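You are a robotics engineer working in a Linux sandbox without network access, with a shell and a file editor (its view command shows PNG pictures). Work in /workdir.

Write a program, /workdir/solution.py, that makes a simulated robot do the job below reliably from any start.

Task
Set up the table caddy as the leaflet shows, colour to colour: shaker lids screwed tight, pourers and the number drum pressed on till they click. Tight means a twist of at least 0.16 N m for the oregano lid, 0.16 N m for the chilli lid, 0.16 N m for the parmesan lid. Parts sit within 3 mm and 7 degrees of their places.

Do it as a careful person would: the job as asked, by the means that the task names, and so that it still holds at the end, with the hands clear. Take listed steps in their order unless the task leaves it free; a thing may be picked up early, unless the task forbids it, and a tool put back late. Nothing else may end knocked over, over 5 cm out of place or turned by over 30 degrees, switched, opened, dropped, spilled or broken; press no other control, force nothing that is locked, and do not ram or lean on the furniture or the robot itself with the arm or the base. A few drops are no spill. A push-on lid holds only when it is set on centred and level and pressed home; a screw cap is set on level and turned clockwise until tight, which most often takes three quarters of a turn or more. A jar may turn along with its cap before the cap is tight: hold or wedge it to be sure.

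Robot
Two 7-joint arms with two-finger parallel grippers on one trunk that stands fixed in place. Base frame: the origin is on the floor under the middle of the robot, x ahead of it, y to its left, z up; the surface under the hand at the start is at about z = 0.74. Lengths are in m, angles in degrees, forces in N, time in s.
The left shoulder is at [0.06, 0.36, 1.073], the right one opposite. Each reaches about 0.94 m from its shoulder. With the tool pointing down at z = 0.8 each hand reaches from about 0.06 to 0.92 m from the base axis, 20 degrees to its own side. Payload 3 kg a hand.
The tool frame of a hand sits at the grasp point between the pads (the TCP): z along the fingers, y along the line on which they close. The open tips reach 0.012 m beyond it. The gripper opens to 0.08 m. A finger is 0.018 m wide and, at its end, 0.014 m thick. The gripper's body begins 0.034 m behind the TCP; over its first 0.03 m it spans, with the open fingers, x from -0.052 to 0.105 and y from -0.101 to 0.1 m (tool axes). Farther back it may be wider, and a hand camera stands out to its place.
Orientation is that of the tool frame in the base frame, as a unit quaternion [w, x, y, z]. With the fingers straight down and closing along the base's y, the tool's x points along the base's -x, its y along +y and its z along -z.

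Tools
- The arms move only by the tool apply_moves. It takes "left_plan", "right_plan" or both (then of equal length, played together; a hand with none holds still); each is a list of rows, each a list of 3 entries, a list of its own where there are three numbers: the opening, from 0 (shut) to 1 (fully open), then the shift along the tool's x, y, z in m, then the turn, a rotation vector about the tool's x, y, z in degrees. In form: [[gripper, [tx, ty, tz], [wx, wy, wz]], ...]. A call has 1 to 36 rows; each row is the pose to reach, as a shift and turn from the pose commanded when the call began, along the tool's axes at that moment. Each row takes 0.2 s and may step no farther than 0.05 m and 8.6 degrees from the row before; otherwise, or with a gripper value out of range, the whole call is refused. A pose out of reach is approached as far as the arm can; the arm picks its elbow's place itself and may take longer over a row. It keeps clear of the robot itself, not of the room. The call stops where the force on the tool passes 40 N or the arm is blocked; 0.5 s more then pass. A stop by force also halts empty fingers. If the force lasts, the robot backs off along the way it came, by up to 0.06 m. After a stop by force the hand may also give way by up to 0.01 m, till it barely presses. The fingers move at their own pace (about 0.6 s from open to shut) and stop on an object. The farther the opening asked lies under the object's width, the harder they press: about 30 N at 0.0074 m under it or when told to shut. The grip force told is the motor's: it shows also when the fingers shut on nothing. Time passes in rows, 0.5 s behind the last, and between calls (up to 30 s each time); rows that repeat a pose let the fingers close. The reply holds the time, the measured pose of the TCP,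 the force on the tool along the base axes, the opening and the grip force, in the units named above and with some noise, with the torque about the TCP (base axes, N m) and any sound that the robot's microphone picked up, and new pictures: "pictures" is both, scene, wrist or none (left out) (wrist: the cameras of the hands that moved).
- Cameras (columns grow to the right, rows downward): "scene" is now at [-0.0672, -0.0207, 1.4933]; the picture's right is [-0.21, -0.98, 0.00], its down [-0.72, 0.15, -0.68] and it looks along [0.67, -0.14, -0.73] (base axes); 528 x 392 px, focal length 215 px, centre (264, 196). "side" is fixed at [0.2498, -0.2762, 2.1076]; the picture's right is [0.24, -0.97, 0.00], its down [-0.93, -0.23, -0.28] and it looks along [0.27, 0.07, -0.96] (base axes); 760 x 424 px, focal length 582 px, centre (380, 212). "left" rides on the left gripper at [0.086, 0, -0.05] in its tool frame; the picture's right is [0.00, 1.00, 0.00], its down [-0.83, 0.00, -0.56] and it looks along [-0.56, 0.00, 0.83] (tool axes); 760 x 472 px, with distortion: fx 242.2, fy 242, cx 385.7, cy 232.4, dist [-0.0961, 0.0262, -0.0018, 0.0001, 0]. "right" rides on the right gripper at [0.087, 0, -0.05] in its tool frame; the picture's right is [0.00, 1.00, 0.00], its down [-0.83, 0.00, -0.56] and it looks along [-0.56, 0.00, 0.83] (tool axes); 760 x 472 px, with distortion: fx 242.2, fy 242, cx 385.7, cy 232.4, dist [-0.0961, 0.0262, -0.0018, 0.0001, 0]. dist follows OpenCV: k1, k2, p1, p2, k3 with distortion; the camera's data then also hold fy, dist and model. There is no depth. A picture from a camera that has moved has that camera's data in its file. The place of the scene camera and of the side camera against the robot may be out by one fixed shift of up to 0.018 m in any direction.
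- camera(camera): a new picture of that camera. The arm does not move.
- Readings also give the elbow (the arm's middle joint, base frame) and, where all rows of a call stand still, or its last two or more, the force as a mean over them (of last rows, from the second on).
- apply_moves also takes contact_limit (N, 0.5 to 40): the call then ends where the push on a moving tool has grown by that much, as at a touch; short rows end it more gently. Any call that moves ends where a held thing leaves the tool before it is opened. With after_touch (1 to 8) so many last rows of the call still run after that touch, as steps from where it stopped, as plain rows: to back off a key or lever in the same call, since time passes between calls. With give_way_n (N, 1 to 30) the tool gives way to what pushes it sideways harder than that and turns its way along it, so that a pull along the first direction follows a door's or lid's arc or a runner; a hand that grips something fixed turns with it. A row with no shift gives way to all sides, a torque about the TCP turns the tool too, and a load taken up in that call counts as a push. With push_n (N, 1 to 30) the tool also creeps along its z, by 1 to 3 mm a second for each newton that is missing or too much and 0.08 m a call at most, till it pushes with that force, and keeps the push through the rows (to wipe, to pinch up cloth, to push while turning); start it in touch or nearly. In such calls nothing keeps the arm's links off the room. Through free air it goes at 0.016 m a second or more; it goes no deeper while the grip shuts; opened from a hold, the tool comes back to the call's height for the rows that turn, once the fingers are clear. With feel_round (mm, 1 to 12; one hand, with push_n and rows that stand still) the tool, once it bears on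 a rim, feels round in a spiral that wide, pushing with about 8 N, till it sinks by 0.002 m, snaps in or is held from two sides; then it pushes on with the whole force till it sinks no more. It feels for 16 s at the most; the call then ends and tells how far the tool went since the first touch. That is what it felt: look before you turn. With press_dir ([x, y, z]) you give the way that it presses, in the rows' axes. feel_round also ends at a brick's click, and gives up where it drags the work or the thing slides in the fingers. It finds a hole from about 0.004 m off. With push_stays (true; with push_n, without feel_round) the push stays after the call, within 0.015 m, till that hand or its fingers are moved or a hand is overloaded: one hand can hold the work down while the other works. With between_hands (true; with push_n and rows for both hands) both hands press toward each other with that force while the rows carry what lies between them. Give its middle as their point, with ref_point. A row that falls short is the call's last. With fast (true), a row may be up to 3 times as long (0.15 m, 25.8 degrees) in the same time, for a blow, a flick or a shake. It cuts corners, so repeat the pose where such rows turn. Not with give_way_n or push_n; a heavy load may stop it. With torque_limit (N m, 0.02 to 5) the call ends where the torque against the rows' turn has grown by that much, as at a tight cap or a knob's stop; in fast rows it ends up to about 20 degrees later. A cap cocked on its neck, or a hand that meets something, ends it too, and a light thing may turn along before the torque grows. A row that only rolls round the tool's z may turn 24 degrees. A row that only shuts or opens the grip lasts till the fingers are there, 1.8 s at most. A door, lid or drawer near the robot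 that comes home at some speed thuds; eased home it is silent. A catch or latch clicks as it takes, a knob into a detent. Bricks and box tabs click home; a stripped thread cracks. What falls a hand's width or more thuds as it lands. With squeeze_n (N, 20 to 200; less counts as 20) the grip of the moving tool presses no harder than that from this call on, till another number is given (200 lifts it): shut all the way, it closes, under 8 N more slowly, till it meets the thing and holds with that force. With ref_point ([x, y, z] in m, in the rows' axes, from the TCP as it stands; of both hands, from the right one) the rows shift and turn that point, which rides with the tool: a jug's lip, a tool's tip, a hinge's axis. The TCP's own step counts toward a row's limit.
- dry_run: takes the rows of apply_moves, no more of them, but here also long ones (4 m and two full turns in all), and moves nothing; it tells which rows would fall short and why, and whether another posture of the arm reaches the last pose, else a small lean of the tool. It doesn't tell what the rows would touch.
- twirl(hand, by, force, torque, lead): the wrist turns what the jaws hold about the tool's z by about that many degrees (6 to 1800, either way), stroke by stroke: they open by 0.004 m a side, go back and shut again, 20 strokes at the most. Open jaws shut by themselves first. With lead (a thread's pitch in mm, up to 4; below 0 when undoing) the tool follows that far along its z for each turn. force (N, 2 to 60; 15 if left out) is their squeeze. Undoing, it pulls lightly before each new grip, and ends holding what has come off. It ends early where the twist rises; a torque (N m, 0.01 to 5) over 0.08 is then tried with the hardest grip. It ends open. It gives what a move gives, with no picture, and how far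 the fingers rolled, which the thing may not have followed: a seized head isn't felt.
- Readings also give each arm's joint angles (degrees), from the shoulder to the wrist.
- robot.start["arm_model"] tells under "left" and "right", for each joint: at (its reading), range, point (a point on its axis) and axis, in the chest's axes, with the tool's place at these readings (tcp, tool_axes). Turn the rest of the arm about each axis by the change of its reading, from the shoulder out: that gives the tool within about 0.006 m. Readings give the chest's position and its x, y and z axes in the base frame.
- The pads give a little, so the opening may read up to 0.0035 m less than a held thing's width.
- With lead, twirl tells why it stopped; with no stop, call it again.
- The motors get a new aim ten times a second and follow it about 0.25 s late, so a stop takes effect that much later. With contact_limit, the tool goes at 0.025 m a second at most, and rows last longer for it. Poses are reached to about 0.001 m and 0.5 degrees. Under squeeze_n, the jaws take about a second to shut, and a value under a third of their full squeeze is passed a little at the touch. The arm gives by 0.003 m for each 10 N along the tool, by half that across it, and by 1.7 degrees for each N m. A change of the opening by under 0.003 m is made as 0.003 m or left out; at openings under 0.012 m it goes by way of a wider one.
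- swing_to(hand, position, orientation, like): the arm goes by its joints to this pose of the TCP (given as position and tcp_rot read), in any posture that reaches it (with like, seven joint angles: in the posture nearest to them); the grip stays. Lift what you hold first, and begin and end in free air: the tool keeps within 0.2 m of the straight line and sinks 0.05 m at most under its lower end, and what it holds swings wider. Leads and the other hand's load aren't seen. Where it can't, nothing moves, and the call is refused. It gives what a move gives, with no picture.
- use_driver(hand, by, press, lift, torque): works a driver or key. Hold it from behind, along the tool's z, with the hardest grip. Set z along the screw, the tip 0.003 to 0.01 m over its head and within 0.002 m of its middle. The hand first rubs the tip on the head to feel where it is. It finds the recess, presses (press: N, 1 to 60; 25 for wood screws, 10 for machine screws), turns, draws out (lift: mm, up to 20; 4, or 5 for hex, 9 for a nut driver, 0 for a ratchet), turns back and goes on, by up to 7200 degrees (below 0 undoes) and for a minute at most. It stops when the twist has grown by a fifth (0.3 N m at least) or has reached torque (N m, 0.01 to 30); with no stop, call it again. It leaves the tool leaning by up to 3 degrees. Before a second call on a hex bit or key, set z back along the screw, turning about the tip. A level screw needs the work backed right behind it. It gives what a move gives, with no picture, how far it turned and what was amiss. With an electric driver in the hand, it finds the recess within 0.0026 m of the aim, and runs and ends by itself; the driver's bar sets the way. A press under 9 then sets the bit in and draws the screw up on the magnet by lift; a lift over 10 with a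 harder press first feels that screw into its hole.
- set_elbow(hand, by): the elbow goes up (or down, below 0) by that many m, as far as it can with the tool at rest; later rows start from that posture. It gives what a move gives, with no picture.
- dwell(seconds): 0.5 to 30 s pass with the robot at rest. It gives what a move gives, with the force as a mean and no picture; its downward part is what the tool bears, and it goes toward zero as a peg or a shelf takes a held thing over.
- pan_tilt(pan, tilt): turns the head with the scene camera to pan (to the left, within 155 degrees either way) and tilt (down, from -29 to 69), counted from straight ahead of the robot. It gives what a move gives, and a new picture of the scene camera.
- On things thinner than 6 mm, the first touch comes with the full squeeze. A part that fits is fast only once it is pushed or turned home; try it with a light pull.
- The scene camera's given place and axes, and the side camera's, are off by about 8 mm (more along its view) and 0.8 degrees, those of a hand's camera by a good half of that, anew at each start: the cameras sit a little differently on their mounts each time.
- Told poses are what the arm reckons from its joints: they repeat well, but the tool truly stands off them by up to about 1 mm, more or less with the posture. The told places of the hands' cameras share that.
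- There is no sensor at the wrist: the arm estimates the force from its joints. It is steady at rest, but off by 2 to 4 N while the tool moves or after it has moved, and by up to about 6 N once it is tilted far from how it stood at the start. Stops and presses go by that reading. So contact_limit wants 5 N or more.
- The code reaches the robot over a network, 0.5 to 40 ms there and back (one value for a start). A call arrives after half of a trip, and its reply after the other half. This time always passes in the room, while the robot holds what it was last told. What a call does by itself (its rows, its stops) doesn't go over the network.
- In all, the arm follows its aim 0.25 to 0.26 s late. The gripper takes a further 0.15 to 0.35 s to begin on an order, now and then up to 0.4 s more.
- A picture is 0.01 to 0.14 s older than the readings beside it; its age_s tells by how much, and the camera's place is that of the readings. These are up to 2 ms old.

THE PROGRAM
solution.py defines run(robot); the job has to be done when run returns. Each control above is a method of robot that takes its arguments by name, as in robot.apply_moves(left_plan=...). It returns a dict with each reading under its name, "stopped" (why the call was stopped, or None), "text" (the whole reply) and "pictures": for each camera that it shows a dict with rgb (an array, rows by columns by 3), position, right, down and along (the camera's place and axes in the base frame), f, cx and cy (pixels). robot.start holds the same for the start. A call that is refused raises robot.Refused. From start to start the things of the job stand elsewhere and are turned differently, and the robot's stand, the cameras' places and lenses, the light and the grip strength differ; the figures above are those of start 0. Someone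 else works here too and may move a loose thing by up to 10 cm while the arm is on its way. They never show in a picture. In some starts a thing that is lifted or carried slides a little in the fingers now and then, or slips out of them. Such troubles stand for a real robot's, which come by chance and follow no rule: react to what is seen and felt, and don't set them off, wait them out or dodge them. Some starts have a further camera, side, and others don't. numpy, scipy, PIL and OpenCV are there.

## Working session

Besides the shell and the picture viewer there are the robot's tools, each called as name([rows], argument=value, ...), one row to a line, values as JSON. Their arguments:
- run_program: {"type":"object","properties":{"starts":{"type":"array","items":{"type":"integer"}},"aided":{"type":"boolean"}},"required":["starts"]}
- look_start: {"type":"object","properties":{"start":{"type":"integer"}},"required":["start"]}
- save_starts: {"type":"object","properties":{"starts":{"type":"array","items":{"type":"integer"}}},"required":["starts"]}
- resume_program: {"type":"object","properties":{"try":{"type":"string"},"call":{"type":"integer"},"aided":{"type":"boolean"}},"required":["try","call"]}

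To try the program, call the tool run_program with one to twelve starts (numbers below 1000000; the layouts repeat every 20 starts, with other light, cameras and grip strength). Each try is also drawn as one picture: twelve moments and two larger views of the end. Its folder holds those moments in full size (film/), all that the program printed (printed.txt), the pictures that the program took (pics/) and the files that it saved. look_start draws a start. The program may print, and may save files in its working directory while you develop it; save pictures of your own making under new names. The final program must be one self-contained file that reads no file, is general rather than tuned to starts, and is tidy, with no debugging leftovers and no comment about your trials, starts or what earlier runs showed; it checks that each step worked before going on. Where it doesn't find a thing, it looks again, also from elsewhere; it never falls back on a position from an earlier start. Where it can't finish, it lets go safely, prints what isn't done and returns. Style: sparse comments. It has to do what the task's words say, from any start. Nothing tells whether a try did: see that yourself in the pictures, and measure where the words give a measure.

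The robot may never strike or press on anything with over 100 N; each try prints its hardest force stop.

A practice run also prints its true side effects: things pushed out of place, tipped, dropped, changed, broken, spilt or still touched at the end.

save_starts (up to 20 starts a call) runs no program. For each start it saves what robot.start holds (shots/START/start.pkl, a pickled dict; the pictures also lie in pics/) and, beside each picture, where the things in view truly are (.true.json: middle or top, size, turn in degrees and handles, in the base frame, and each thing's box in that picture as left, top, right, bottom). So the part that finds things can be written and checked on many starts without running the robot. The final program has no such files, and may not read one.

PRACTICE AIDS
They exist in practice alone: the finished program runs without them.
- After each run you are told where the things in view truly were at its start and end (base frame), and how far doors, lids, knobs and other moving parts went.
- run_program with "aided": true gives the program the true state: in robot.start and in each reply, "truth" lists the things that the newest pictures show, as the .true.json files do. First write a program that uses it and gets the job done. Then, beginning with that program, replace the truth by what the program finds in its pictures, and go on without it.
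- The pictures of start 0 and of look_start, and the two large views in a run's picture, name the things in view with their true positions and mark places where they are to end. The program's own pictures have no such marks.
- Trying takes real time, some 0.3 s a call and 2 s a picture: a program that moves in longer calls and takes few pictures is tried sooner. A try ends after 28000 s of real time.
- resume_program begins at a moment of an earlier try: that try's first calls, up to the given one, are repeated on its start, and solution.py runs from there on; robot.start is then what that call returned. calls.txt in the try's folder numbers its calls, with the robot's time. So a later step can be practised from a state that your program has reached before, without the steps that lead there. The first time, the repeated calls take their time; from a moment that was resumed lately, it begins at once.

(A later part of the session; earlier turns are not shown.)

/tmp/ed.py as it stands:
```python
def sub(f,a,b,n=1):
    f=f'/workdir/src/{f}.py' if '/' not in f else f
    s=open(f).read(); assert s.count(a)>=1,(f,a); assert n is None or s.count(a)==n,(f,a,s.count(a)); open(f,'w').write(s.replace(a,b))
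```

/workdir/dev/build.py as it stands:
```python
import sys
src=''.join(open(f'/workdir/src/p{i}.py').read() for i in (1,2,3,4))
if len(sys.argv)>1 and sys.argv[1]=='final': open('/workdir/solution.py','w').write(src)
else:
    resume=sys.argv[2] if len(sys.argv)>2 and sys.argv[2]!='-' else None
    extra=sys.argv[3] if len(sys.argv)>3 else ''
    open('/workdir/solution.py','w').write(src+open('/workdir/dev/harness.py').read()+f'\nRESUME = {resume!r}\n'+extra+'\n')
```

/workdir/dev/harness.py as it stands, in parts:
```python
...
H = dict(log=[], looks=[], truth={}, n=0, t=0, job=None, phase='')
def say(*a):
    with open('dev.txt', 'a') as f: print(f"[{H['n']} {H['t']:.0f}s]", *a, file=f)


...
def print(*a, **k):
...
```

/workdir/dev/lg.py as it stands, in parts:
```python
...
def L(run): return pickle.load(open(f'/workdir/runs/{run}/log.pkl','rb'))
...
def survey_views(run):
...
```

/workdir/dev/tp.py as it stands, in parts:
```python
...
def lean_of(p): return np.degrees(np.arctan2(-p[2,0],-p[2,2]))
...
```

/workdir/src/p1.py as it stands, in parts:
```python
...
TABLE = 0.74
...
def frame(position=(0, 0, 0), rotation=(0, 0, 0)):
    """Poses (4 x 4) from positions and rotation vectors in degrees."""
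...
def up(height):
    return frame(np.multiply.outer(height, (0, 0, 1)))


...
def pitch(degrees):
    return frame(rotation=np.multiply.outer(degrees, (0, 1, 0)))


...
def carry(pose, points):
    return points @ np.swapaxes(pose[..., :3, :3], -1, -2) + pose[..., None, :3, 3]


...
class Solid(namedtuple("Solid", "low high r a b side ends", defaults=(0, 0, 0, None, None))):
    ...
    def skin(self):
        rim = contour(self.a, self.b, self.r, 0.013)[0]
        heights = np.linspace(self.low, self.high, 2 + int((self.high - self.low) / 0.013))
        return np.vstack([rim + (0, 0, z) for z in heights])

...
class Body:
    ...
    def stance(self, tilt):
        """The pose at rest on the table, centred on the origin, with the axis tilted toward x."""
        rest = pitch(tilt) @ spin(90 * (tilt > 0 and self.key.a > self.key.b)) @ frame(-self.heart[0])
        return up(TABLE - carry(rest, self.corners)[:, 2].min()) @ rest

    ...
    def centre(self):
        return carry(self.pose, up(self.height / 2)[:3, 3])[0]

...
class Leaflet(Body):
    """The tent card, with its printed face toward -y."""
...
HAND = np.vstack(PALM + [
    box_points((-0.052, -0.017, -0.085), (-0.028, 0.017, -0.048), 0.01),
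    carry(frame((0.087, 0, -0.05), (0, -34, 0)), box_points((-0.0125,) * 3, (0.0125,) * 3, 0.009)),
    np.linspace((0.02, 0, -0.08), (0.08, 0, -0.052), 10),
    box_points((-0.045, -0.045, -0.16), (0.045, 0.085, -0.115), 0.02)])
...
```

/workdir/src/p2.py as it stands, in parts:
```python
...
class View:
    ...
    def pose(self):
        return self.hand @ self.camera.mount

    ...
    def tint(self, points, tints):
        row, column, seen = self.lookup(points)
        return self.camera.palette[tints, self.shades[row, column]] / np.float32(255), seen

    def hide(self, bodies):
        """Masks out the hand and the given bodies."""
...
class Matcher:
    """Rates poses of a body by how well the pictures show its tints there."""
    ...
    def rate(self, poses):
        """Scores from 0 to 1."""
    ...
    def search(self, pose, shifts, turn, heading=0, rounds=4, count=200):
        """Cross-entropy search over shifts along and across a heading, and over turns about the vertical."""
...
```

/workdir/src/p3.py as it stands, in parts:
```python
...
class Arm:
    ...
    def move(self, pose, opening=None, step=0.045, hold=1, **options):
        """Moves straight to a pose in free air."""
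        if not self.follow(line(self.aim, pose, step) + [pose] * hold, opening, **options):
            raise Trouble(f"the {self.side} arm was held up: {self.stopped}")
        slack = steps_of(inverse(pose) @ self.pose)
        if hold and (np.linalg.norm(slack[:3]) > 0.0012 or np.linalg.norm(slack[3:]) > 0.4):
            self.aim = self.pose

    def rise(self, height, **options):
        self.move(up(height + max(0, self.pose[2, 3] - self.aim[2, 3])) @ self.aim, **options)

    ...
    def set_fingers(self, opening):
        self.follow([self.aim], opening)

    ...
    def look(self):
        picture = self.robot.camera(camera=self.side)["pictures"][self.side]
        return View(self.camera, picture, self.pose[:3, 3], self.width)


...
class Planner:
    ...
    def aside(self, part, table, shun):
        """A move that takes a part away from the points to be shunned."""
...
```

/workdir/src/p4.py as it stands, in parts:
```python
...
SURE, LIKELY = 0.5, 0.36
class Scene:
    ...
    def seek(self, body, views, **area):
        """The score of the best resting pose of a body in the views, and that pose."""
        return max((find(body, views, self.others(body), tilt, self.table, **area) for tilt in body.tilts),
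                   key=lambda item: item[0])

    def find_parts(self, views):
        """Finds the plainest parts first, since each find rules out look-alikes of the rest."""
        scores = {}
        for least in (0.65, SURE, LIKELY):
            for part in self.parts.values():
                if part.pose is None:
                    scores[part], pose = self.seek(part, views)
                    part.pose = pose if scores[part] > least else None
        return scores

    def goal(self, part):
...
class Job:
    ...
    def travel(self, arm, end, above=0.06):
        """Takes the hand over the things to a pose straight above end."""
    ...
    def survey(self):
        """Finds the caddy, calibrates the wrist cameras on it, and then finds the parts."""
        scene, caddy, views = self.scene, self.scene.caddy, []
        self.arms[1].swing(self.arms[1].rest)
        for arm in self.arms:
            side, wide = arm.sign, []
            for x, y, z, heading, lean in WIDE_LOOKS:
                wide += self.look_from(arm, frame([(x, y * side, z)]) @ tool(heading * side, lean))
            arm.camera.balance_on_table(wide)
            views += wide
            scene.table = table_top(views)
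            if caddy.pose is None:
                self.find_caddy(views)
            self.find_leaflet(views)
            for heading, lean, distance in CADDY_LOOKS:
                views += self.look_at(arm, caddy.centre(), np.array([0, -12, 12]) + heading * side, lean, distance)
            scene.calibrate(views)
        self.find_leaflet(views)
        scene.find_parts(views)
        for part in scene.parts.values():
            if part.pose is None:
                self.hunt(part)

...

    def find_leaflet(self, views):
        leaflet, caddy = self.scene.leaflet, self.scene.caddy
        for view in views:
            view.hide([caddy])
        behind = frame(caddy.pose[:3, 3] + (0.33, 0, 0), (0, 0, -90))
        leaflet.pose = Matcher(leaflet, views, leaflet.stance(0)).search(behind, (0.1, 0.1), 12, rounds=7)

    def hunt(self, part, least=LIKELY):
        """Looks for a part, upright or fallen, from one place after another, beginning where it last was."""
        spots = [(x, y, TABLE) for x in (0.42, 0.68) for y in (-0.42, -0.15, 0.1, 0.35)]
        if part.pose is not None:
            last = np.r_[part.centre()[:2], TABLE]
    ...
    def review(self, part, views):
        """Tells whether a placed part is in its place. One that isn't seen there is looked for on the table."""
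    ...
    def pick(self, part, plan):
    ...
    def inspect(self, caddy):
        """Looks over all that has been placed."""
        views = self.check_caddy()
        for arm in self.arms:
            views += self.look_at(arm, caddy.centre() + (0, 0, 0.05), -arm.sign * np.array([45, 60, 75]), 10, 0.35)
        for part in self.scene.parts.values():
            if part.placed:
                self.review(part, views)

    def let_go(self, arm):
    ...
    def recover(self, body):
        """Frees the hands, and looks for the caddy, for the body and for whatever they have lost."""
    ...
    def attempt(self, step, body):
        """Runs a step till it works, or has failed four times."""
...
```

```bash
cd /workdir && for r in runs/00[7-9]* runs/01[0-2]*; do echo "## $r"; cut -c1-230 $r/printed.txt | head -42; done 2>/dev/null
```

```text
## runs/007_start17
2 P12 az10 dev [0.4 0.1 4.1] F [2. 1. 8.] Mz 0.0 sh -39.0 0 lid 68.0 0.825 rel -19.0 cad [0.565, -0.005] -89.0 []
3 P12 az-10 dev [0.2 0.  4.3] F [ 3. -0. 10.] Mz -0.2 sh -39.0 0 lid 48.0 0.825 rel -39.0 cad [0.565, -0.005] -89.0 []
4 P12 az-30 dev [-0.1 -0.1  4.1] F [ 3. -1.  9.] Mz -0.24 sh -40.0 0 lid 28.0 0.825 rel -58.0 cad [0.565, -0.005] -89.0 []
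10 P12 az10 dev [0.2 0.3 4.6] F [0. 0. 8.] Mz -0.01 sh -40.0 0 lid 8.0 0.824 rel -78.0 cad [0.565, -0.005] -89.0 []
11 P12 az-10 dev [0.1 0.6 4.7] F [ 2. -0.  7.] Mz -0.19 sh -40.0 0 lid -12.0 0.824 rel -98.0 cad [0.565, -0.005] -89.0 []
12 P12 az-30 dev [-0.1  0.7  4.5] F [ 1. -1.  9.] Mz -0.23 sh -41.0 0 lid -32.0 0.824 rel -117.0 cad [0.565, -0.005] -89.0 []
18 P12 az10 dev [0.2 0.  4.5] F [ 3. -2.  8.] Mz -0.07 sh -43.0 0 lid -52.0 0.824 rel -135.0 cad [0.565, -0.005] -89.0 []
19 P12 az-10 dev [0.3 0.3 4.5] F [ 2. -0.  8.] Mz -0.19 sh -44.0 0 lid -72.0 0.824 rel -154.0 cad [0.565, -0.005] -89.0 []
20 P12 az-30 dev [0.2 0.5 4.3] F [1. 0. 9.] Mz -0.12 sh -44.0 0 lid -92.0 0.824 rel -174.0 cad [0.565, -0.005] -89.0 []
26 P12 az10 dev [0.1 0.6 4.6] F [ 2. -0.  7.] Mz -0.02 sh -45.0 0 lid -112.0 0.824 rel -193.0 cad [0.565, -0.005] -89.0 []
27 P12 az-10 dev [0.1 0.8 4.6] F [1. 0. 7.] Mz -0.2 sh -46.0 0 lid -132.0 0.823 rel -212.0 cad [0.565, -0.005] -89.0 []
28 P12 az-30 dev [-0.1  0.9  4.4] F [ 0. -0.  9.] Mz -0.12 sh -47.0 0 lid -152.0 0.823 rel -231.0 cad [0.566, -0.005] -89.0 []
34 P12 az10 dev [0.  0.2 4. ] F [ 2. -0.  7.] Mz -0.12 sh -47.0 0 lid -172.0 0.823 rel -251.0 cad [0.565, -0.005] -89.0 []
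35 P12 az-10 dev [-0.1  0.4  4. ] F [ 2. -0.  9.] Mz -0.24 sh -48.0 0 lid 168.0 0.823 rel -270.0 cad [0.565, -0.005] -89.0 []
36 P12 az-30 dev [-0.3  0.7  3.9] F [-0. -0.  9.] Mz -0.15 sh -49.0 0 lid 148.0 0.823 rel -289.0 cad [0.566, -0.005] -89.0 []
42 P12 az10 dev [0.2 0.4 4.6] F [1. 0. 7.] Mz -0.16 sh -50.0 0 lid 127.0 0.822 rel -309.0 cad [0.566, -0.005] -89.0 []
43 P12 az-10 dev [0.  0.5 4.7] F [2. 0. 7.] Mz -0.02 sh -51.0 0 lid 108.0 0.822 rel -327.0 cad [0.566, -0.005] -89.0 []
44 P12 az-30 dev [-0.1  0.6  4.5] F [-0. -0.  8.] Mz -0.19 sh -52.0 0 lid 88.0 0.822 rel -346.0 cad [0.566, -0.005] -89.0 []
50 P12 az10 dev [ 0.5 -0.5  4.6] F [ 3. -2.  9.] Mz -0.18 sh -52.0 0 lid 68.0 0.822 rel -6.0 cad [0.565, -0.005] -89.0 []
51 P12 az-10 dev [ 0.3 -0.3  4.6] F [ 3. -1.  9.] Mz -0.24 sh -53.0 0 lid 48.0 0.822 rel -25.0 cad [0.565, -0.005] -89.0 []
52 P12 az-30 dev [ 0.2 -0.4  4.4] F [ 2. -1.  9.] Mz -0.31 sh -53.0 0 lid 28.0 0.822 rel -45.0 cad [0.565, -0.005] -89.0 []
58 P18 az10 dev [0.3 0.  6.6] F [ 1. -0. 13.] Mz -0.18 sh -54.0 0 lid 7.0 0.821 rel -65.0 cad [0.565, -0.005] -89.0 []
59 P18 az-10 dev [0.1 0.4 6.6] F [ 1. -1. 11.] Mz -0.1 sh -54.0 0 lid -13.0 0.821 rel -85.0 cad [0.566, -0.005] -89.0 []
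60 P18 az-30 dev [0.2 0.7 6.5] F [-0. -2. 12.] Mz -0.14 sh -55.0 0 lid -33.0 0.821 rel -104.0 cad [0.566, -0.005] -89.0 []
66 P24 az10 dev [0.5 0.4 8.3] F [ 2. -2. 16.] Mz -0.12 sh -56.0 0 lid -53.0 0.821 rel -123.0 cad [0.566, -0.005] -89.0 []
67 P24 az-10 dev [0.5 0.6 8.3] F [ 0. -2. 17.] Mz -0.14 sh -56.0 0 lid -73.0 0.821 rel -143.0 cad [0.566, -0.005] -89.0 []
68 P24 az-30 dev [-0.2  1.   8.2] F [ 2. -3. 17.] Mz -0.13 sh -57.0 0 lid -93.0 0.821 rel -162.0 cad [0.566, -0.005] -89.0 []
74 P30 az10 dev [0.5 1.  9.8] F [ 2. -0. 19.] Mz -0.17 sh -71.0 0 lid -113.0 0.821 rel -168.0 cad [0.566, -0.005] -89.0 []
75 P30 az-10 dev [0.5 1.2 9.8] F [ 1. -1. 20.] Mz -0.09 sh -88.0 0 lid -132.0 0.821 rel -170.0 cad [0.566, -0.005] -89.0 []
76 P30 az-30 dev [0.3 1.4 9.8] F [ 1. -3. 21.] Mz -0.1 sh -106.0 0 lid -152.0 0.821 rel -172.0 cad [0.566, -0.005] -89.0 []
## runs/008_start17
16 free F [ 2.8  0.4 -0.8] M [ 0.235  0.27  -0.261] 0.011 -0.048 sh -57.0 0 lid -93.0 0.821 rel -162.0 [0.566, -0.005] []
32 P8 F [ 2.5 -0.2  9.9] M [ 0.157  0.255 -0.11 ] 0.007 -0.042 sh -87.0 0 lid -123.0 0.821 rel -162.0 [0.566, -0.005] []
50 P15 F [ 1.7 -0.9 14.5] M [ 0.485  0.152 -0.104] 0.008 -0.046 sh -109.0 0 lid -149.0 0.821 rel -166.0 [0.566, -0.005] []
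68 P22 F [ 0.3  0.8 19.1] M [ 0.422  0.133 -0.156] 0.014 0.012 sh -130.0 0 lid -177.0 0.821 rel -173.0 [0.566, -0.005] []
86 P30 F [-1.  -1.7 25.9] M [ 0.463  0.213 -0.078] 0.019 -0.047 sh -151.0 1 lid 155.0 0.821 rel -180.0 [0.566, -0.005] []
94 lifted F [ 1.8  0.7 -1.4] M [ 0.12  -0.005  0.035] 0.005 0.03 sh -137.0 1 lid 169.0 0.97 rel -180.0 [0.566, -0.006] []
swing [  90.  -96. -105.  160.   32.   -1. -138.] [  90.  -97. -106.  160.   26.   -2. -133.] [ 0.1828 -0.157   0.1   ]
[99] held t=340.8 p=[0.5169 0.0295 0.9255] dev=[-0.1 -0.5 -0.5] F=[-0.32, -0.47, -0.31] M=[-0.26 -0.14 -0.08] w=0.0435 g=23.7 [] []
105 az72 F [3.1 0.4 0.1] M [-0.006  0.088  0.172] 0.065 -0.272 sh -137.0 2 lid 169.0 0.97 rel -180.0 [0.566, -0.006] []
111 az69 F [2.7 0.8 0.9] M [-0.028  0.018  0.124] 0.116 -0.106 sh -137.0 2 lid 169.0 0.97 rel -180.0 [0.566, -0.006] []
117 az66 F [ 3.8  1.2 -0.9] M [0.052 0.026 0.248] 0.087 -0.33 sh -137.0 2 lid 169.0 0.971 rel -180.0 [0.566, -0.006] []
123 az63 F [ 4.4  0.7 -0.1] M [ 0.032 -0.08   0.404] 0.128 -0.356 sh -138.0 2 lid 168.0 0.971 rel -180.0 [0.566, -0.006] []
129 az60 F [ 5.2 -0.7  0. ] M [ 0.06 -0.06  0.51] 0.118 -0.396 sh -138.0 3 lid 168.0 0.971 rel -180.0 [0.566, -0.006] []
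135 az57 F [6.3 0.7 0.2] M [0.066 0.062 0.424] 0.103 -0.314 sh -139.0 3 lid 167.0 0.971 rel -180.0 [0.566, -0.006] []
141 az54 F [ 7.7  1.2 -2.2] M [ 0.208 -0.118  0.156] 0.062 -0.036 sh -138.0 3 lid 168.0 0.971 rel -180.0 [0.566, -0.006] []
147 az51 F [ 8.3  2.3 -1.5] M [ 0.17  -0.14   0.188] 0.047 0.052 sh -139.0 3 lid 167.0 0.971 rel -180.0 [0.566, -0.006] []
153 az48 F [10.7  3.  -1.8] M [ 0.172 -0.05   0.292] 0.041 -0.038 sh -139.0 3 lid 167.0 0.971 rel -180.0 [0.566, -0.006] []
159 az45 F [11.   3.1 -1.8] M [0.152 0.014 0.336] 0.026 -0.11 sh -139.0 4 lid 167.0 0.971 rel -180.0 [0.566, -0.006] []
165 az39 F [13.8  3.7 -2.1] M [ 0.22  -0.124  0.316] 0.021 -0.204 sh -139.0 4 lid 167.0 0.971 rel -180.0 [0.566, -0.006] []
171 az33 F [ 0.7 -0.   1.8] M [ 0.238  0.004 -0.046] 0.005 0.182 sh -145.0 20 lid 164.0 0.965 rel -177.0 [0.566, -0.006] ['stopped in row 5 (right hand): the held thing left the tool; the commanded pose is now the measured one']
177 az27 F [ 2.3 -0.5  0.2] M [ 0.334  0.112 -0.018] 0.012 0.194 sh -145.0 20 lid 164.0 0.965 rel -177.0 [0.566, -0.006] []
183 az21 F [ 2.1 -0.2  0.2] M [ 0.218  0.12  -0.078] 0.004 0.178 sh -145.0 20 lid 164.0 0.965 rel -177.0 [0.566, -0.006] []
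189 az15 F [1.8 0.4 1.6] M [ 0.214  0.088 -0.208] 0.012 0.29 sh -145.0 20 lid 164.0 0.965 rel -177.0 [0.566, -0.006] []
195 az9 F [1.2 0.  0.2] M [ 0.13   0.006 -0.22 ] 0.006 0.088 sh -145.0 20 lid 164.0 0.965 rel -177.0 [0.566, -0.006] []
## runs/009_start17
5 free F [ 1.  -0.2  0.8] M [ 0.16 -0.03 -0.05] 0.0 -0.04 sh -57.0 0 lid -93.0 0.821 rel -162.0 [0.566, -0.005] []
9 undone F [-1.6 -2.  19.1] M [-0.19 -0.27 -0.19] 0.0 0.0 sh -57.0 1 lid -48.0 0.821 rel -117.0 [0.566, -0.005] []
11 az35 F [-1.3  0.1 19.5] M [-0.19 -0.2   0.  ] 0.0 0.0 sh -58.0 0 lid -58.0 0.821 rel -126.0 [0.566, -0.005] []
13 az25 F [-1.4 -1.5 21.2] M [-0.27 -0.26  0.07] 0.0 0.01 sh -59.0 0 lid -68.0 0.821 rel -135.0 [0.566, -0.005] []
15 az19 F [-1.2 -1.8 19. ] M [-0.19 -0.16  0.02] 0.0 0.01 sh -59.0 0 lid -74.0 0.821 rel -141.0 [0.566, -0.005] []
17 az13 F [-0.8 -1.4 19.4] M [-0.19 -0.05  0.1 ] 0.0 0.02 sh -59.0 0 lid -80.0 0.821 rel -147.0 [0.566, -0.005] []
19 az7 F [-0.7 -2.3 20.4] M [-0.29 -0.15  0.07] 0.0 0.02 sh -59.0 0 lid -86.0 0.821 rel -153.0 [0.566, -0.005] []
21 az1 F [-1.1 -2.6 20.9] M [-0.27 -0.06 -0.04] 0.0 0.02 sh -59.0 0 lid -92.0 0.821 rel -159.0 [0.566, -0.005] []
23 az-5 F [-2.  -1.8 20.5] M [-0.22  0.   -0.02] 0.0 0.02 sh -60.0 0 lid -98.0 0.821 rel -164.0 [0.566, -0.005] []
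25 az-11 F [-2.5 -2.4 20.4] M [-0.4  0.   0. ] 0.0 0.02 sh -61.0 0 lid -104.0 0.821 rel -169.0 [0.566, -0.005] []
27 az-17 F [-0.4 -0.2 20.8] M [-0.47  0.07 -0.03] 0.0 0.03 sh -64.0 0 lid -110.0 0.821 rel -172.0 [0.566, -0.005] []
29 az-23 F [ 0.4 -0.6 20.7] M [-0.43  0.08  0.  ] 0.0 -0.06 sh -70.0 0 lid -116.0 0.821 rel -172.0 [0.566, -0.005] []
31 az-29 F [-0.2 -0.4 21. ] M [-0.5   0.21 -0.11] 0.0 -0.06 sh -76.0 1 lid -122.0 0.821 rel -172.0 [0.566, -0.005] []
33 az-39 F [-0.2 -2.  20.8] M [-0.27  0.27 -0.04] 0.0 -0.05 sh -84.0 0 lid -132.0 0.821 rel -174.0 [0.566, -0.005] []
35 az-59 F [-0.2 -1.4 20.3] M [-0.2   0.41  0.03] 0.0 0.03 sh -104.0 0 lid -152.0 0.821 rel -174.0 [0.566, -0.005] []
37 az-79 F [-1.7 -3.7 20.9] M [ 0.26  0.61 -0.02] 0.0 0.02 sh -124.0 0 lid -172.0 0.821 rel -174.0 [0.566, -0.005] []
40 less-99 F [-0.2 -1.3 15. ] M [ 0.29  0.27 -0.14] 0.0 0.0 sh -144.0 1 lid 168.0 0.821 rel -174.0 [0.566, -0.005] []
43 less-119 F [1.3 2.1 9.5] M [-0.01  0.05  0.07] 0.0 -0.05 sh -159.0 1 lid 153.0 0.821 rel -174.0 [0.566, -0.005] ['right hand out of reach, approached as far as the arm can: row 3 (row 3: joint 7 at its end (1 is at the shoulder
46 less-139 F [0.8 2.5 9. ] M [0.02 0.09 0.05] 0.0 -0.05 sh -159.0 1 lid 153.0 0.821 rel -174.0 [0.566, -0.005] ['right hand out of reach, approached as far as the arm can: row 2 (row 2: joint 7 at its end (1 is at the shoulder); 
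52 pushn F [ 0.8  1.3 20.3] M [ 0.25  0.19 -0.1 ] 0.0 -0.1 sh -158.0 0 lid 154.0 0.82 rel -174.0 [0.566, -0.005] []
54 pushn turn F [ 0.3  1.  30. ] M [ 0.23  0.19 -0.23] 0.0 -0.1 sh 174.0 0 lid 126.0 0.82 rel -174.0 [0.566, -0.005] []
[54]  t=284.7 p=[0.5159 0.0942 0.8143] dev=[ 0.   0.  -0.1] F=[0.27, 1.0, 29.95] M=[ 0.23  0.19 -0.23] w=0.0434 g=22.7 [] []
## runs/010_start17
9 lim0.05 F [0.7 0.8 1.3] M -0.07 -0.03 sh -49.0 0 lid -65.0 0.821 rel -142.0 ['stopped in row 3 (right hand): the torque grew by the amount asked; th']
13 lim0.09 F [0.3 0.  0.4] M 0.1 0.04 sh -55.0 0 lid -67.0 0.821 rel -138.0 ['stopped in row 4 (right hand): the torque grew by the amount asked; th']
17 lim0.13 F [ 0.6 -0.1 -0.6] M 0.09 0.08 sh -84.0 0 lid -99.0 0.821 rel -141.0 ['stopped in row 20 (right hand): the torque grew by the amount asked; t']
21 lim0.17 F [0.8 0.1 0.7] M -0.09 0.05 sh -117.0 0 lid -128.0 0.821 rel -137.0 []
24 undone F [ 0.2 -1.2  0.7] M 0.01 0.0 sh -69.0 0 lid -78.0 0.821 rel -135.0 []
28 lifted F [ 0.1 -0.6  0. ] M -0.09 0.005 sh -45.0 1 lid -53.0 0.979 rel -134.0 []
swing [  89.  -96. -105.  161.   25.   -1. -131.] [  89.  -96. -106.  161.   20.   -1. -128.] [-0.0172  0.043  -0.4   ]
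[31] held t=271.6 p=[0.5173 0.0319 0.934 ] dev=[ 0.3 -0.1  0. ] F=[-0.64, -2.25, 0.65] M=[-0.2  -0.08  0.11] w=0.0432 g=24.4 [] []
35 az54 F [ 1.3 -0.6 -0.7] M 0.047 0.09 sh -45.0 0 lid -59.0 0.979 rel -140.0 []
39 az48 F [ 0.6 -0.2 -1.4] M -0.027 0.18 sh -44.0 0 lid -65.0 0.979 rel -147.0 []
43 az42 F [ 0.4 -0.9 -1.9] M -0.043 0.173 sh -45.0 0 lid -71.0 0.979 rel -152.0 []
47 az36 F [ 1.1 -0.6 -0. ] M -0.01 0.127 sh -45.0 0 lid -77.0 0.978 rel -158.0 []
51 az30 F [-1.6  0.  -1.7] M -0.02 0.05 sh -45.0 0 lid -83.0 0.979 rel -164.0 []
55 az24 F [-0.6  0.3 -1.8] M 0.23 -0.08 sh -45.0 0 lid -89.0 0.979 rel -170.0 []
59 az18 F [-0.4 -0.5 -1.2] M 0.257 -0.047 sh -45.0 0 lid -94.0 0.979 rel -175.0 []
63 az12 F [-0.5  1.9 -2.1] M 0.207 -0.207 sh -45.0 0 lid -99.0 0.979 rel -180.0 []
67 az6 F [0.2 0.9 0.2] M 0.04 0.053 sh -45.0 0 lid -99.0 0.978 rel -180.0 []
71 az0 F [ 1.2 -0.2 -0.5] M 0.75 -0.73 sh -47.0 0 lid -101.0 0.978 rel -180.0 []
75 az-6 F [-0.9 -0.2 -0.8] M 0.277 -0.38 sh -47.0 0 lid -101.0 0.978 rel -180.0 []
79 az-12 F [ 1.   1.2 -0.4] M 0.27 -0.347 sh -47.0 0 lid -101.0 0.978 rel -180.0 []
83 az-18 F [-0.4  0.3  0.6] M -0.003 -0.137 sh -47.0 0 lid -101.0 0.978 rel -180.0 []
87 az-24 F [0.4 1.2 0.1] M 0.187 -0.29 sh -47.0 0 lid -101.0 0.978 rel -180.0 []
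91 az-30 F [ 0.5 -0.6  0.4] M 0.457 -0.61 sh -48.0 0 lid -102.0 0.978 rel -180.0 []
## runs/011_start17
8 undo None[-0.3  0.6 -0.1] F [ 3.4 -2.2 12.6] M -0.14 -0.02 sh -52.0 0 lid -34.0 0.821 rel -108.0 []
    [ 1.6 -0.4 -0.4] 0.0291 [[0.566, -0.005, 0.753]]
13 d5 None[0.  0.  0.1] F [ 0.3  1.3 10.1] M -0.09 0.0 sh -60.0 0 lid -93.0 0.821 rel -159.0 []
    [-0.3  1.1  0. ] 0.0291 [[0.566, -0.005, 0.753]]
18 d8 None[-0.5  0.5 -0.5] F [ 5.1 -0.2 16.6] M -0.14 -0.03 sh -89.0 0 lid -134.0 0.821 rel -171.0 []
    [1.3 0.5 0. ] 0.029 [[0.566, -0.005, 0.753]]
23 d11 None[-0.2  0.7 -0.7] F [ 3.  -2.6 24.6] M -0.34 -0.04 sh -136.0 0 lid 176.0 0.82 rel -174.0 []
    [1.2 0.9 0. ] 0.0294 [[0.566, -0.005, 0.753]]
28 d13 None[ 0.5  0.4 -0.6] F [ 0.9 -1.2 25.8] M -0.17 -0.03 sh 172.0 0 lid 118.0 0.82 rel -180.0 []
    [ 0.8  1.7 -0.1] 0.0291 [[0.566, -0.005, 0.753]]
33 undo13 None[ 0.3  0.5 -0.3] F [ 3.  -3.4 21.9] M -0.04 0.12 sh 178.0 0 lid 177.0 0.821 rel -127.0 []
    [ 1.9 -0.5 -0.2] 0.029 [[0.566, -0.005, 0.753]]
37 pushn F [-1.7 -4.9 28.9] M -0.12 0.12 sh 179.0 0 lid 178.0 0.821 rel -127.0 []
[37]  t=264.5 p=[0.516  0.0926 0.8434] dev=[0. 0. 0.] F=[-1.68, -4.9, 28.92] M=[ 0.02  0.08 -0.12] w=0.029 g=0.3 [] []
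39 pushn turn F [ 0.1  0.7 29.8] M -0.3 0.07 sh 171.0 0 lid 118.0 0.82 rel -179.0 []
[39]  t=268.6 p=[0.5162 0.0944 0.8436] dev=[0. 0. 0.] F=[0.13, 0.7, 29.79] M=[ 0.21  0.34 -0.3 ] w=0.029 g=0.1 [] []
[40]  t=269.8 p=[0.5156 0.0917 0.8595] dev=[ -0.6  -2.7 -14.1] F=[1.13, -0.91, 0.22] M=[ 0.36  0.03 -0.24] w=0.029 g=0.0 [] []
## runs/012_start1
## runs/012_start11
## runs/012_start13
## runs/012_start16
Traceback (most recent call last):
  File "solution.py", line 150, in run
    try: main(robot)
         ~~~~^^^^^^^
  File "solution.py", line 162, in main
    A.swing(p,Rt); robot.camera(camera=A.name)
    ~~~~~~~^^^^^^
  File "solution.py", line 108, in swing
    r=s.robot.swing_to(hand=s.name,position=list(p),orientation=[x[3],*x[:3]],like=list(np.degrees(q[k])))
  File "solution.py", line 74, in f
    t=time.time(); r=getattr(s.robot,n)(**kw); LOG.append((n,kw,r,time.time()-t))
                     ~~~~~~~~~~~~~~~~~~^^^^^^
Refused: it found no way there; nothing moved
## runs/012_start18
## runs/012_start19
## runs/012_start2
## runs/012_start3
## runs/012_start4
## runs/012_start6
## runs/012_start8
## runs/012_start9
```

```bash
cd /workdir && cat > /tmp/a.py <<'E'
exec(open('/workdir/dev/lg.py').read())
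run='023_start37'
views,sc,truth=survey_views(run)
t=truth['leaflet']; lf=sc.leaflet; tp=frame((*t['centre'][:2],TABLE),(0,0,t['yaw']))
for v in views: v.hide([sc.caddy])
m=Matcher(lf,views,lf.stance(0))
np.set_printoptions(precision=2)
for yaw in (-120,-110,-100,-90,-84,-75):
    print(yaw,m.rate(frame([(x,-.108,TABLE) for x in np.arange(.8,1.0,.017)],(0,0,yaw))))
def parts(pose):
    pts=carry(pose,m.points); out=[]
    normals = m.normals @ pose[:3,:3].T
    A=S=0
    for view in views:
        ray=view.pose[:3,3]-pts; d=np.linalg.norm(ray,axis=1); value,seen=view.tint(pts,m.tints)
        w=seen*np.maximum((ray*normals).sum(-1)/d-.1,0)*np.minimum(.3/d,1.5)**2; A=A+w*value; S=S+w
    print((A@m.groups)/(S@m.groups)); return A/(S+1e-9),S
for p in (lf.pose,tp):
    a,s=parts(p); print(a[:90].reshape(6,15)); print(a[90:],s[90:])
E
python3 /tmp/a.py
```

```text
-120 [0.68 0.72 0.72 0.71 0.62 0.52 0.5  0.47 0.42 0.36 0.37 0.32]
-110 [0.7  0.77 0.68 0.62 0.62 0.57 0.5  0.45 0.41 0.38 0.36 0.28]
-100 [0.69 0.69 0.66 0.69 0.65 0.6  0.52 0.45 0.4  0.37 0.24 0.24]
-90 [0.68 0.63 0.64 0.65 0.67 0.75 0.66 0.46 0.3  0.29 0.3  0.3 ]
-84 [0.65 0.6  0.63 0.65 0.67 0.74 0.82 0.36 0.34 0.32 0.28 0.25]
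-75 [0.61 0.58 0.6  0.63 0.67 0.7  0.69 0.63 0.49 0.24 0.24 0.21]
[0.64 0.98]
[[0.   0.01 0.42 1.   1.   0.   0.   0.   0.   0.   1.   0.99 0.03 0.   0.  ]
 [0.   0.12 0.84 1.   0.99 1.   0.51 0.32 0.1  0.01 0.35 0.72 1.   0.91 0.1 ]
 [0.16 0.19 1.   1.   1.   1.   1.   0.71 0.74 0.71 1.   1.   1.   1.   0.2 ]
 [0.18 0.16 1.   0.46 0.6  0.95 1.   0.9  0.95 0.98 0.94 0.86 0.72 0.35 0.51]
 [0.   1.   0.86 0.67 0.69 0.9  0.92 0.9  1.   0.91 0.91 1.   0.96 0.77 0.79]
 [1.   1.   1.   1.   1.   0.   1.   1.   1.   0.95 0.94 1.   0.86 1.   1.  ]]
[0.   0.   0.   0.   0.   0.   0.   0.   0.   0.   0.   0.   1.   1.   1.   1.   1.   0.96 0.89 0.96 1.   1.   1.   1.   1.   1.   1.   1.   1.   1.   1.   1.  ] [0.11 0.   0.   0.   0.   0.   0.   0.   0.   0.   0.   0.   0.05 0.07 0.08 0.1  0.48 2.64 2.85 3.11 3.23 3.08 3.78 4.36 3.93 3.46 4.16 2.54 0.8  0.68 0.59 0.52]
[0.85 0.78]
[[0.97 1.   1.   1.   0.99 0.93 0.93 0.85 0.79 0.83 0.88 0.91 0.93 0.97 0.97]
 [1.   1.   1.   1.   1.   1.   0.17 0.28 1.   1.   0.3  0.31 0.18 0.47 1.  ]
 [0.97 0.85 1.   1.   1.   1.   0.99 0.8  1.   1.   0.04 0.75 0.17 0.85 0.99]
 [0.72 0.63 0.73 0.98 0.92 0.94 1.   0.99 0.79 0.81 0.94 1.   0.74 0.81 0.75]
 [0.69 0.86 0.57 0.82 0.9  0.83 0.84 0.97 0.92 0.84 0.98 0.94 0.79 0.97 0.77]
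 [1.   1.   1.   1.   0.   1.   1.   1.   1.   1.   1.   1.   1.   1.   1.  ]]
[0.   0.   0.   0.   0.   0.   0.   0.   0.   0.   0.   1.   1.   1.   1.   1.   1.   1.   1.   1.   0.99 0.87 0.4  0.32 0.49 0.57 0.82 1.   1.   0.84 1.   1.  ] [0.   0.   0.   0.   0.   0.   0.   0.   0.   0.   0.   0.02 0.32 0.4  0.47 0.55 2.01 3.57 3.44 2.99 3.37 3.45 3.6  3.37 2.98 2.41 2.2  0.65 0.11 0.09 0.07 0.06]
```

```bash
cd /workdir && cat > /tmp/a.py <<'E'
exec(open('/workdir/dev/lg.py').read())
def marks(self):
    foot, flank = np.linspace(-0.203, 0.203, 30), np.linspace(0.1, 0.97, 8)
    x, part = np.r_[foot, [-0.203] * 8, [0.203] * 8], np.r_[[0.02] * 30, flank, flank]
    points = np.stack([x, -0.0965 * (1 - part), 0.265 * part], -1)
    return [("white", points, np.tile((0, -0.94, 0.34), (len(points), 1)))]
old=Leaflet.marks
for f in sorted(glob.glob('/workdir/runs/02[013]*/log.pkl')):
    run=f.split('/')[-2]
    views,sc,truth=survey_views(run)
    t=L(run)['looks'][-1]['truth'].get('leaflet')
    lf=sc.leaflet; tp=frame((*t['centre'][:2],TABLE),(0,0,t['yaw']))
    for v in views: v.hide([sc.caddy])
    s=run
    for mk in (old,marks):
      Leaflet.marks=mk
      for vs in (views[:3],views):
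        m=Matcher(lf,vs,lf.stance(0)); errs=[]; t0=time.time()
        for seed in range(4):
            behind = frame(sc.caddy.pose[:3, 3] + (0.33, 0, 0), (0, 0, -90))
            p=m.search(behind,(0.06,0.1),6,rounds=1,count=1500); p=m.search(p,(0.01,0.04),3,rounds=5)
            errs.append(np.linalg.norm(carry(p,lf.corners)-carry(tp,lf.corners),axis=1).max()*1e3)
        s+=f' | {max(errs):3.0f} {m.rate(p[None])[0]:.2f} {(time.time()-t0)/4:.1f}s'
    print(s)
E
python3 /tmp/a.py
```

```text
020_start21 |  18 0.88 0.1s |   3 0.92 0.4s | 134 0.92 0.1s |   6 0.97 0.3s
020_start23 |   5 0.89 0.1s |   8 0.87 0.4s |   5 0.94 0.1s |   7 0.91 0.3s
020_start25 |   7 0.91 0.1s |   7 0.86 0.4s |   8 0.95 0.1s |   7 0.89 0.3s
020_start26 |   7 0.91 0.1s |   5 0.92 0.4s |   9 0.96 0.1s |   8 0.99 0.3s
020_start29 |  10 0.84 0.1s |   7 0.90 0.4s |   8 0.86 0.1s |   7 0.95 0.3s
020_start36 |  15 0.86 0.1s |  12 0.91 0.4s |   8 0.90 0.1s |   9 0.97 0.3s
021_start25 |   9 0.91 0.1s |   6 0.86 0.5s |   6 0.95 0.1s |   6 0.89 0.3s
021_start27 |   8 0.84 0.1s |   8 0.86 0.5s |   6 0.87 0.1s | 148 0.85 0.3s
021_start29 |  12 0.84 0.1s |   6 0.89 0.5s |   9 0.87 0.1s |   9 0.93 0.3s
021_start30 |  16 0.87 0.1s |   8 0.91 0.5s |  10 0.93 0.1s |   9 0.97 0.3s
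021_start32 |   5 0.85 0.1s |   8 0.77 0.5s |   7 0.87 0.1s |   7 0.79 0.3s
021_start33 |   6 0.93 0.1s |   3 0.93 0.6s |   7 0.95 0.1s |   5 0.98 0.4s
023_start30 |  11 0.87 0.1s |   8 0.91 0.5s |  11 0.93 0.1s |   8 0.97 0.4s
023_start34 |  12 0.89 0.1s |   8 0.81 0.5s |   8 0.91 0.1s | 146 0.80 0.4s
023_start35 |  19 0.90 0.1s |   7 0.85 0.5s |  11 0.95 0.1s |   5 0.91 0.3s
023_start37 |  17 0.89 0.1s |   8 0.83 0.6s |   9 0.92 0.1s |   7 0.86 0.4s
023_start38 |   7 0.85 0.1s |   7 0.77 0.6s |   9 0.90 0.1s |   9 0.79 0.4s
023_start39 |   9 0.92 0.1s |   8 0.92 0.6s |  10 0.95 0.1s |   7 0.98 0.4s
```

```bash
cd /workdir && cat > /tmp/e.py <<'E'
exec(open('/tmp/ed.py').read())
sub('p4','''        leaflet, caddy = self.scene.leaflet, self.scene.caddy
        for view in views:
            view.hide([caddy])
        behind = frame(caddy.pose[:3, 3] + (0.33, 0, 0), (0, 0, -90))
        leaflet.pose = Matcher(leaflet, views, leaflet.stance(0)).search(behind, (0.1, 0.1), 12, rounds=7)
''','''XXX''')
sub('p4','''    def find_leaflet(self, views):
XXX
''','')
sub('p4','self.find_leaflet(views)','scene.find_leaflet(views)',2)
sub('p4','''    def find_parts(self, views):''','''    def find_leaflet(self, views):
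        """Finds the leaflet, which stands somewhere behind the caddy and faces the robot."""
        for view in views:
            view.hide([self.caddy])
        matcher = Matcher(self.leaflet, views, self.leaflet.stance(0))
        behind = frame(self.caddy.pose[:3, 3] + (0.33, 0, 0), (0, 0, -90))
        rough = [matcher.search(behind, (0.06, 0.1), 6, rounds=1, count=1000) for _ in range(4)]
        poses = np.array([matcher.search(pose, (0.01, 0.04), 3, rounds=5) for pose in rough])
        self.leaflet.pose = poses[matcher.rate(poses).argmax()]

    def find_parts(self, views):''')
sub('p4','''        scores = {}
        for least in (0.65, SURE, LIKELY):
            for part in self.parts.values():
                if part.pose is None:
                    scores[part], pose = self.seek(part, views)
                    part.pose = pose if scores[part] > least else None
        return scores
''','''        for least, part in product((0.65, SURE, LIKELY), self.parts.values()):
            if part.pose is None:
                score, pose = self.seek(part, views)
                part.pose = pose if score > least else None
''')
sub('p4','''        for part in self.scene.parts.values():
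            if part.placed:
                self.review(part, views)
''','''        placed = [part for part in self.scene.parts.values() if part.placed]
        for part in placed:
            if not any(other.base == part.name for other in placed):
                self.review(part, views)
''')
E
python3 /tmp/e.py; grep -n "find_parts" dev/*.py; cat > /tmp/a.py <<'E'
exec(open('/workdir/dev/lg.py').read())
for f in sorted(glob.glob('/workdir/runs/02[013]*/log.pkl')):
    run=f.split('/')[-2]
    views,sc,truth=survey_views(run)
    t=L(run)['looks'][-1]['truth'].get('leaflet')
    lf=sc.leaflet; tp=frame((*t['centre'][:2],TABLE),(0,0,t['yaw']))
    s=run
    for vs in (views[:3],views):
        errs=[]; t0=time.time()
        for seed in range(5):
            sc.find_leaflet(vs)
            errs.append(np.linalg.norm(carry(lf.pose,lf.corners)-carry(tp,lf.corners),axis=1).max()*1e3)
        s+=f' | {max(errs):3.0f} {(time.time()-t0)/5:.1f}s'
    print(s)
E
python3 /tmp/a.py
```

```text
020_start21 |  18 0.4s |   3 1.6s
020_start23 |   3 0.4s |   9 1.6s
020_start25 |   7 0.4s |   6 1.6s
020_start26 |   8 0.3s |   6 1.5s
020_start29 |   9 0.3s |   7 1.6s
020_start36 |  15 0.3s |  12 1.5s
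021_start25 |   9 0.4s |   7 1.8s
021_start27 |   7 0.4s |   9 1.8s
021_start29 |  12 0.3s |   6 1.7s
021_start30 |  11 0.4s |   7 1.8s
021_start32 |   7 0.4s |   9 1.9s
021_start33 |   5 0.4s |   3 1.9s
023_start30 |  11 0.3s |   6 1.7s
023_start34 |  14 0.3s |   7 1.6s
023_start35 |  19 0.3s |   8 1.6s
023_start37 |  17 0.3s |   8 1.6s
023_start38 |   7 0.3s |   7 1.6s
023_start39 |   6 0.3s |   8 1.6s
```

```bash
cd /workdir && cat dev/x_drop.py; cat dev/mock.py | head -60
```

```text
def drop_all(self):
    self.survey(); sc = self.scene
    for name in ORDER[::-1]:
        part = sc.parts[name]
        for _ in range(3):
            try:
                plan = self.planner.aside(part, sc.table, np.vstack([carry(sc.caddy.pose, sc.caddy.key.skin()), part.centre()]))
                self.pick(part, plan); arm = plan.arm
                self.travel(arm, plan.end, 0.15)
                H['phase'] = 'drop ' + name
                way = unit((plan.end.pose - plan.start.pose)[:3, 3] * (1, 1, 0))
                arm.move(frame(-0.06 * way) @ arm.aim)
                arm.load = arm.grasp = None
                arm.follow(line(arm.aim, frame(0.09 * way) @ arm.aim, 0.03), part.width + 0.014)
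                self.robot.dwell(seconds=1.0); arm.look()
                t = H['truth'][name]; say('DROPPED', name, t['centre'], t['yaw'], t['tilt'], 'from', arm.pose[:3, 3] * 100)
                c = np.r_[t['centre'][:2], TABLE]; part.pose = None
                H['phase'] = 'seen ' + name
                for hs in (np.arange(-30, 31, 30), np.array([-90, 90, -120, 120])): self.look_down_on(c, hs)
                t = H['truth'][name]; say('RESTS', name, t['centre'], t['yaw'], t['tilt'])
                part.pose = frame(np.r_[t['centre'][:2], TABLE]); part.placed = True
                if t['tilt'] > 45: part.pose = frame(t['centre'], (0, 0, t['yaw'])) @ pitch(90) @ up(-part.height / 2)
                break
            except Outdated: pass
            except Trouble as e:
                say('trouble', name, e); self.recover()
Job.run = drop_all
exec(open('/workdir/dev/tp.py').read()); exec(open('/workdir/src/p4.py').read())
class Mock:
    class Refused(Exception): pass
    def __init__(s,st):
        s.start=st; s.t=0; s.calls=0; s.pics=0; s.a={h:Arm(Fake(st),h) for h in('left','right')}; s.worst=(1,None); s.job=None
    def reply(s,stop=None,text=''):
        s.calls+=1; r={'stopped':stop,'text':text,'time_s':s.t}
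        for h,a in s.a.items():
            x,y,z,w=Rotation.from_matrix(a.pose[:3,:3]).as_quat()
            r.update({h+'_position':a.pose[:3,3].tolist(),h+'_tcp_rot':[w,x,y,z],h+'_joint angles':np.degrees(a.joints),h+'_gripper_width':a.width,h+'_contact_force':[0,0,0]})
        return r
    def apply_moves(s,left_plan=None,right_plan=None,**o):
        h='left' if left_plan else 'right'; a=s.a[h]; rows=left_plan or right_plan; p0=a.pose; prev=np.eye(4); assert len(rows)<=36; k=3 if o.get('fast') else 1; text='heard: click' if 'push_n' in o else ''
        me=next(x for x in s.job.arms if x.side==h)
        for g,t,w in rows:
            assert 0<=g<=1
            f=frame(t,w); d=steps_of(inverse(prev)@f); assert np.linalg.norm(d[:3])<=.05*k and np.linalg.norm(d[3:])<=8.6*k,d; prev=f
            a.pose=p0@f; q,ok=a.chain.solve(a.pose[None],a.joints[None]); a.joints=q[0]; s.t+=max(.2,np.linalg.norm(d[:3])/.025*('contact_limit' in o))
            if not ok[0]: print('  unreachable row',s.cur.name,np.degrees(q[0]).round())
            w=max(g*.08,s.cur.width if g==0 else 0)
            if abs(w-a.width)>.001: s.t+=.8
            a.width=w
            if s.cur:
                gap=s.job.planner.gaps(carry(a.pose[None],hand_points(a.width)),[s.cur,me.load])
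                for b,v in gap.items():
                    if v[0]<s.worst[0] and b.name!=s.cur.base: s.worst=(float(v[0].round(4)),s.cur.name,b.name)
        s.t+=.5
        if 'push_n' in o and rows[-1][0]>0:
            ang=np.linalg.norm(rows[-1][2])
            s.cur.turn=getattr(s.cur,'turn',0)+ang; a.pose[2,3]-=.003+min(s.cur.turn,540)/360*.003
        return s.reply(text=text)
    def swing_to(s,hand,position,orientation,like):
        a=s.a[hand]; w,x,y,z=orientation; a.pose=frame(position,Rotation.from_quat([x,y,z,w]).as_rotvec(degrees=True)); a.joints=np.radians(like); s.t+=2; return s.reply()
    def camera(s,camera): s.pics+=1; return {'pictures':s.start['pictures']}
Scene.shows=lambda *a: True
Scene.calibrate=lambda *a: None
def align(body,pose,views,sigma,**k): return Fit(pose.copy(),100,100,1)
class View:
    def hide(s,b): pass
    def __init__(s,camera,picture,position,opening): s.hand=M.a['left' if picture is M.start['pictures']['left'] else 'right'].pose.copy(); s.pose=s.hand@camera.mount
Scene.mask=lambda *a: None; Scene.confirm=lambda *a: True; Scene.confirm_around=lambda *a: None
def survey(j):
    arms,B,top=world(S); j.scene.table=top
    for k,b in j.scene.bodies.items(): b.pose=B[k].pose
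    j.arms[1].swing(j.arms[1].rest)
Job.survey=survey
def lower(j,arm,target): arm.move(target); return 0
Job.lower=lower
oldc=Job.make_room
def make_room(j,c):
    M.cur=j.scene.caddy; M.cur.width=RIM_WIDTH; before=M.cur.pose.copy(); oldc(j,c)
    if not np.allclose(before,M.cur.pose): print('  caddy moved',steps_of(M.cur.pose)-steps_of(before))
Job.make_room=make_room
old=Job.pick
def pick(j,p,pl): M.cur=p; M.picks+=1; old(j,p,pl)
Job.pick=pick
if __name__=='__main__':
  for S in map(int,sys.argv[1:]):
    M=Mock(pickle.load(open(f'/workdir/shots/{S}/start.pkl','rb'))); M.cur=None; M.picks=0; t0=time.time()
    j=M.job=Job(M); j.run(); j.finish(); print(S,'missing',[n for n in ORDER if n not in j.done],f'{M.t:.0f}s calls {M.calls} pics {M.pics} picks {M.picks} worst',M.worst,f'cpu {time.time()-t0:.0f}',flush=True)
```

```bash
cd /workdir && cat > dev/x_fall.py <<'E'
def topple(self, part):
    sc = self.scene
    plan = self.planner.aside(part, sc.table, np.vstack([carry(sc.caddy.pose, sc.caddy.key.skin()), part.centre()]))
    self.pick(part, plan); arm = plan.arm
    self.travel(arm, plan.end, 0.1)
    H['phase'] = 'drop ' + part.name
    way = -1 if lean_of(plan.end.pose) < 5 else 1
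    turned = arm.aim @ (pitch(55 * way) if part.kind != 'bundle' else frame(rotation=(40, 0, 0)))
    low = min(carry(turned @ arm.grasp, part.corners)[:, 2].min() - 0.008, carry(turned, HAND)[:, 2].min() - 0.02)
    arm.move(turned); arm.move(up(TABLE - low) @ turned)
    load, grasp = arm.load, arm.grasp
    arm.load = None
    arm.set_fingers(0.08); self.robot.dwell(seconds=1.0); arm.rise(0.1); arm.set_fingers(0); arm.look()
    arm.load = load
    t = H['truth'][part.name]; say('PRINT DROPPED', part.name, t['centre'], t['yaw'], t['tilt'])

def fall_all(self):
    self.survey(); sc = self.scene
    for name in ["toothpick dispenser", "number post", "number drum", "napkin bundle", "oil cruet", "chilli shaker"]:
        part = sc.parts[name]
        if part.kind != 'post':
            for _ in range(3):
                try: topple(self, part); break
                except Outdated: pass
                except Trouble as e: say('PRINT topple', name, e); self.recover(part)
        self.attempt(self.install, part)
Job.run = fall_all
E
python3 dev/build.py dev - "$(cat dev/x_fall.py)"
```

```text
(no output)
```

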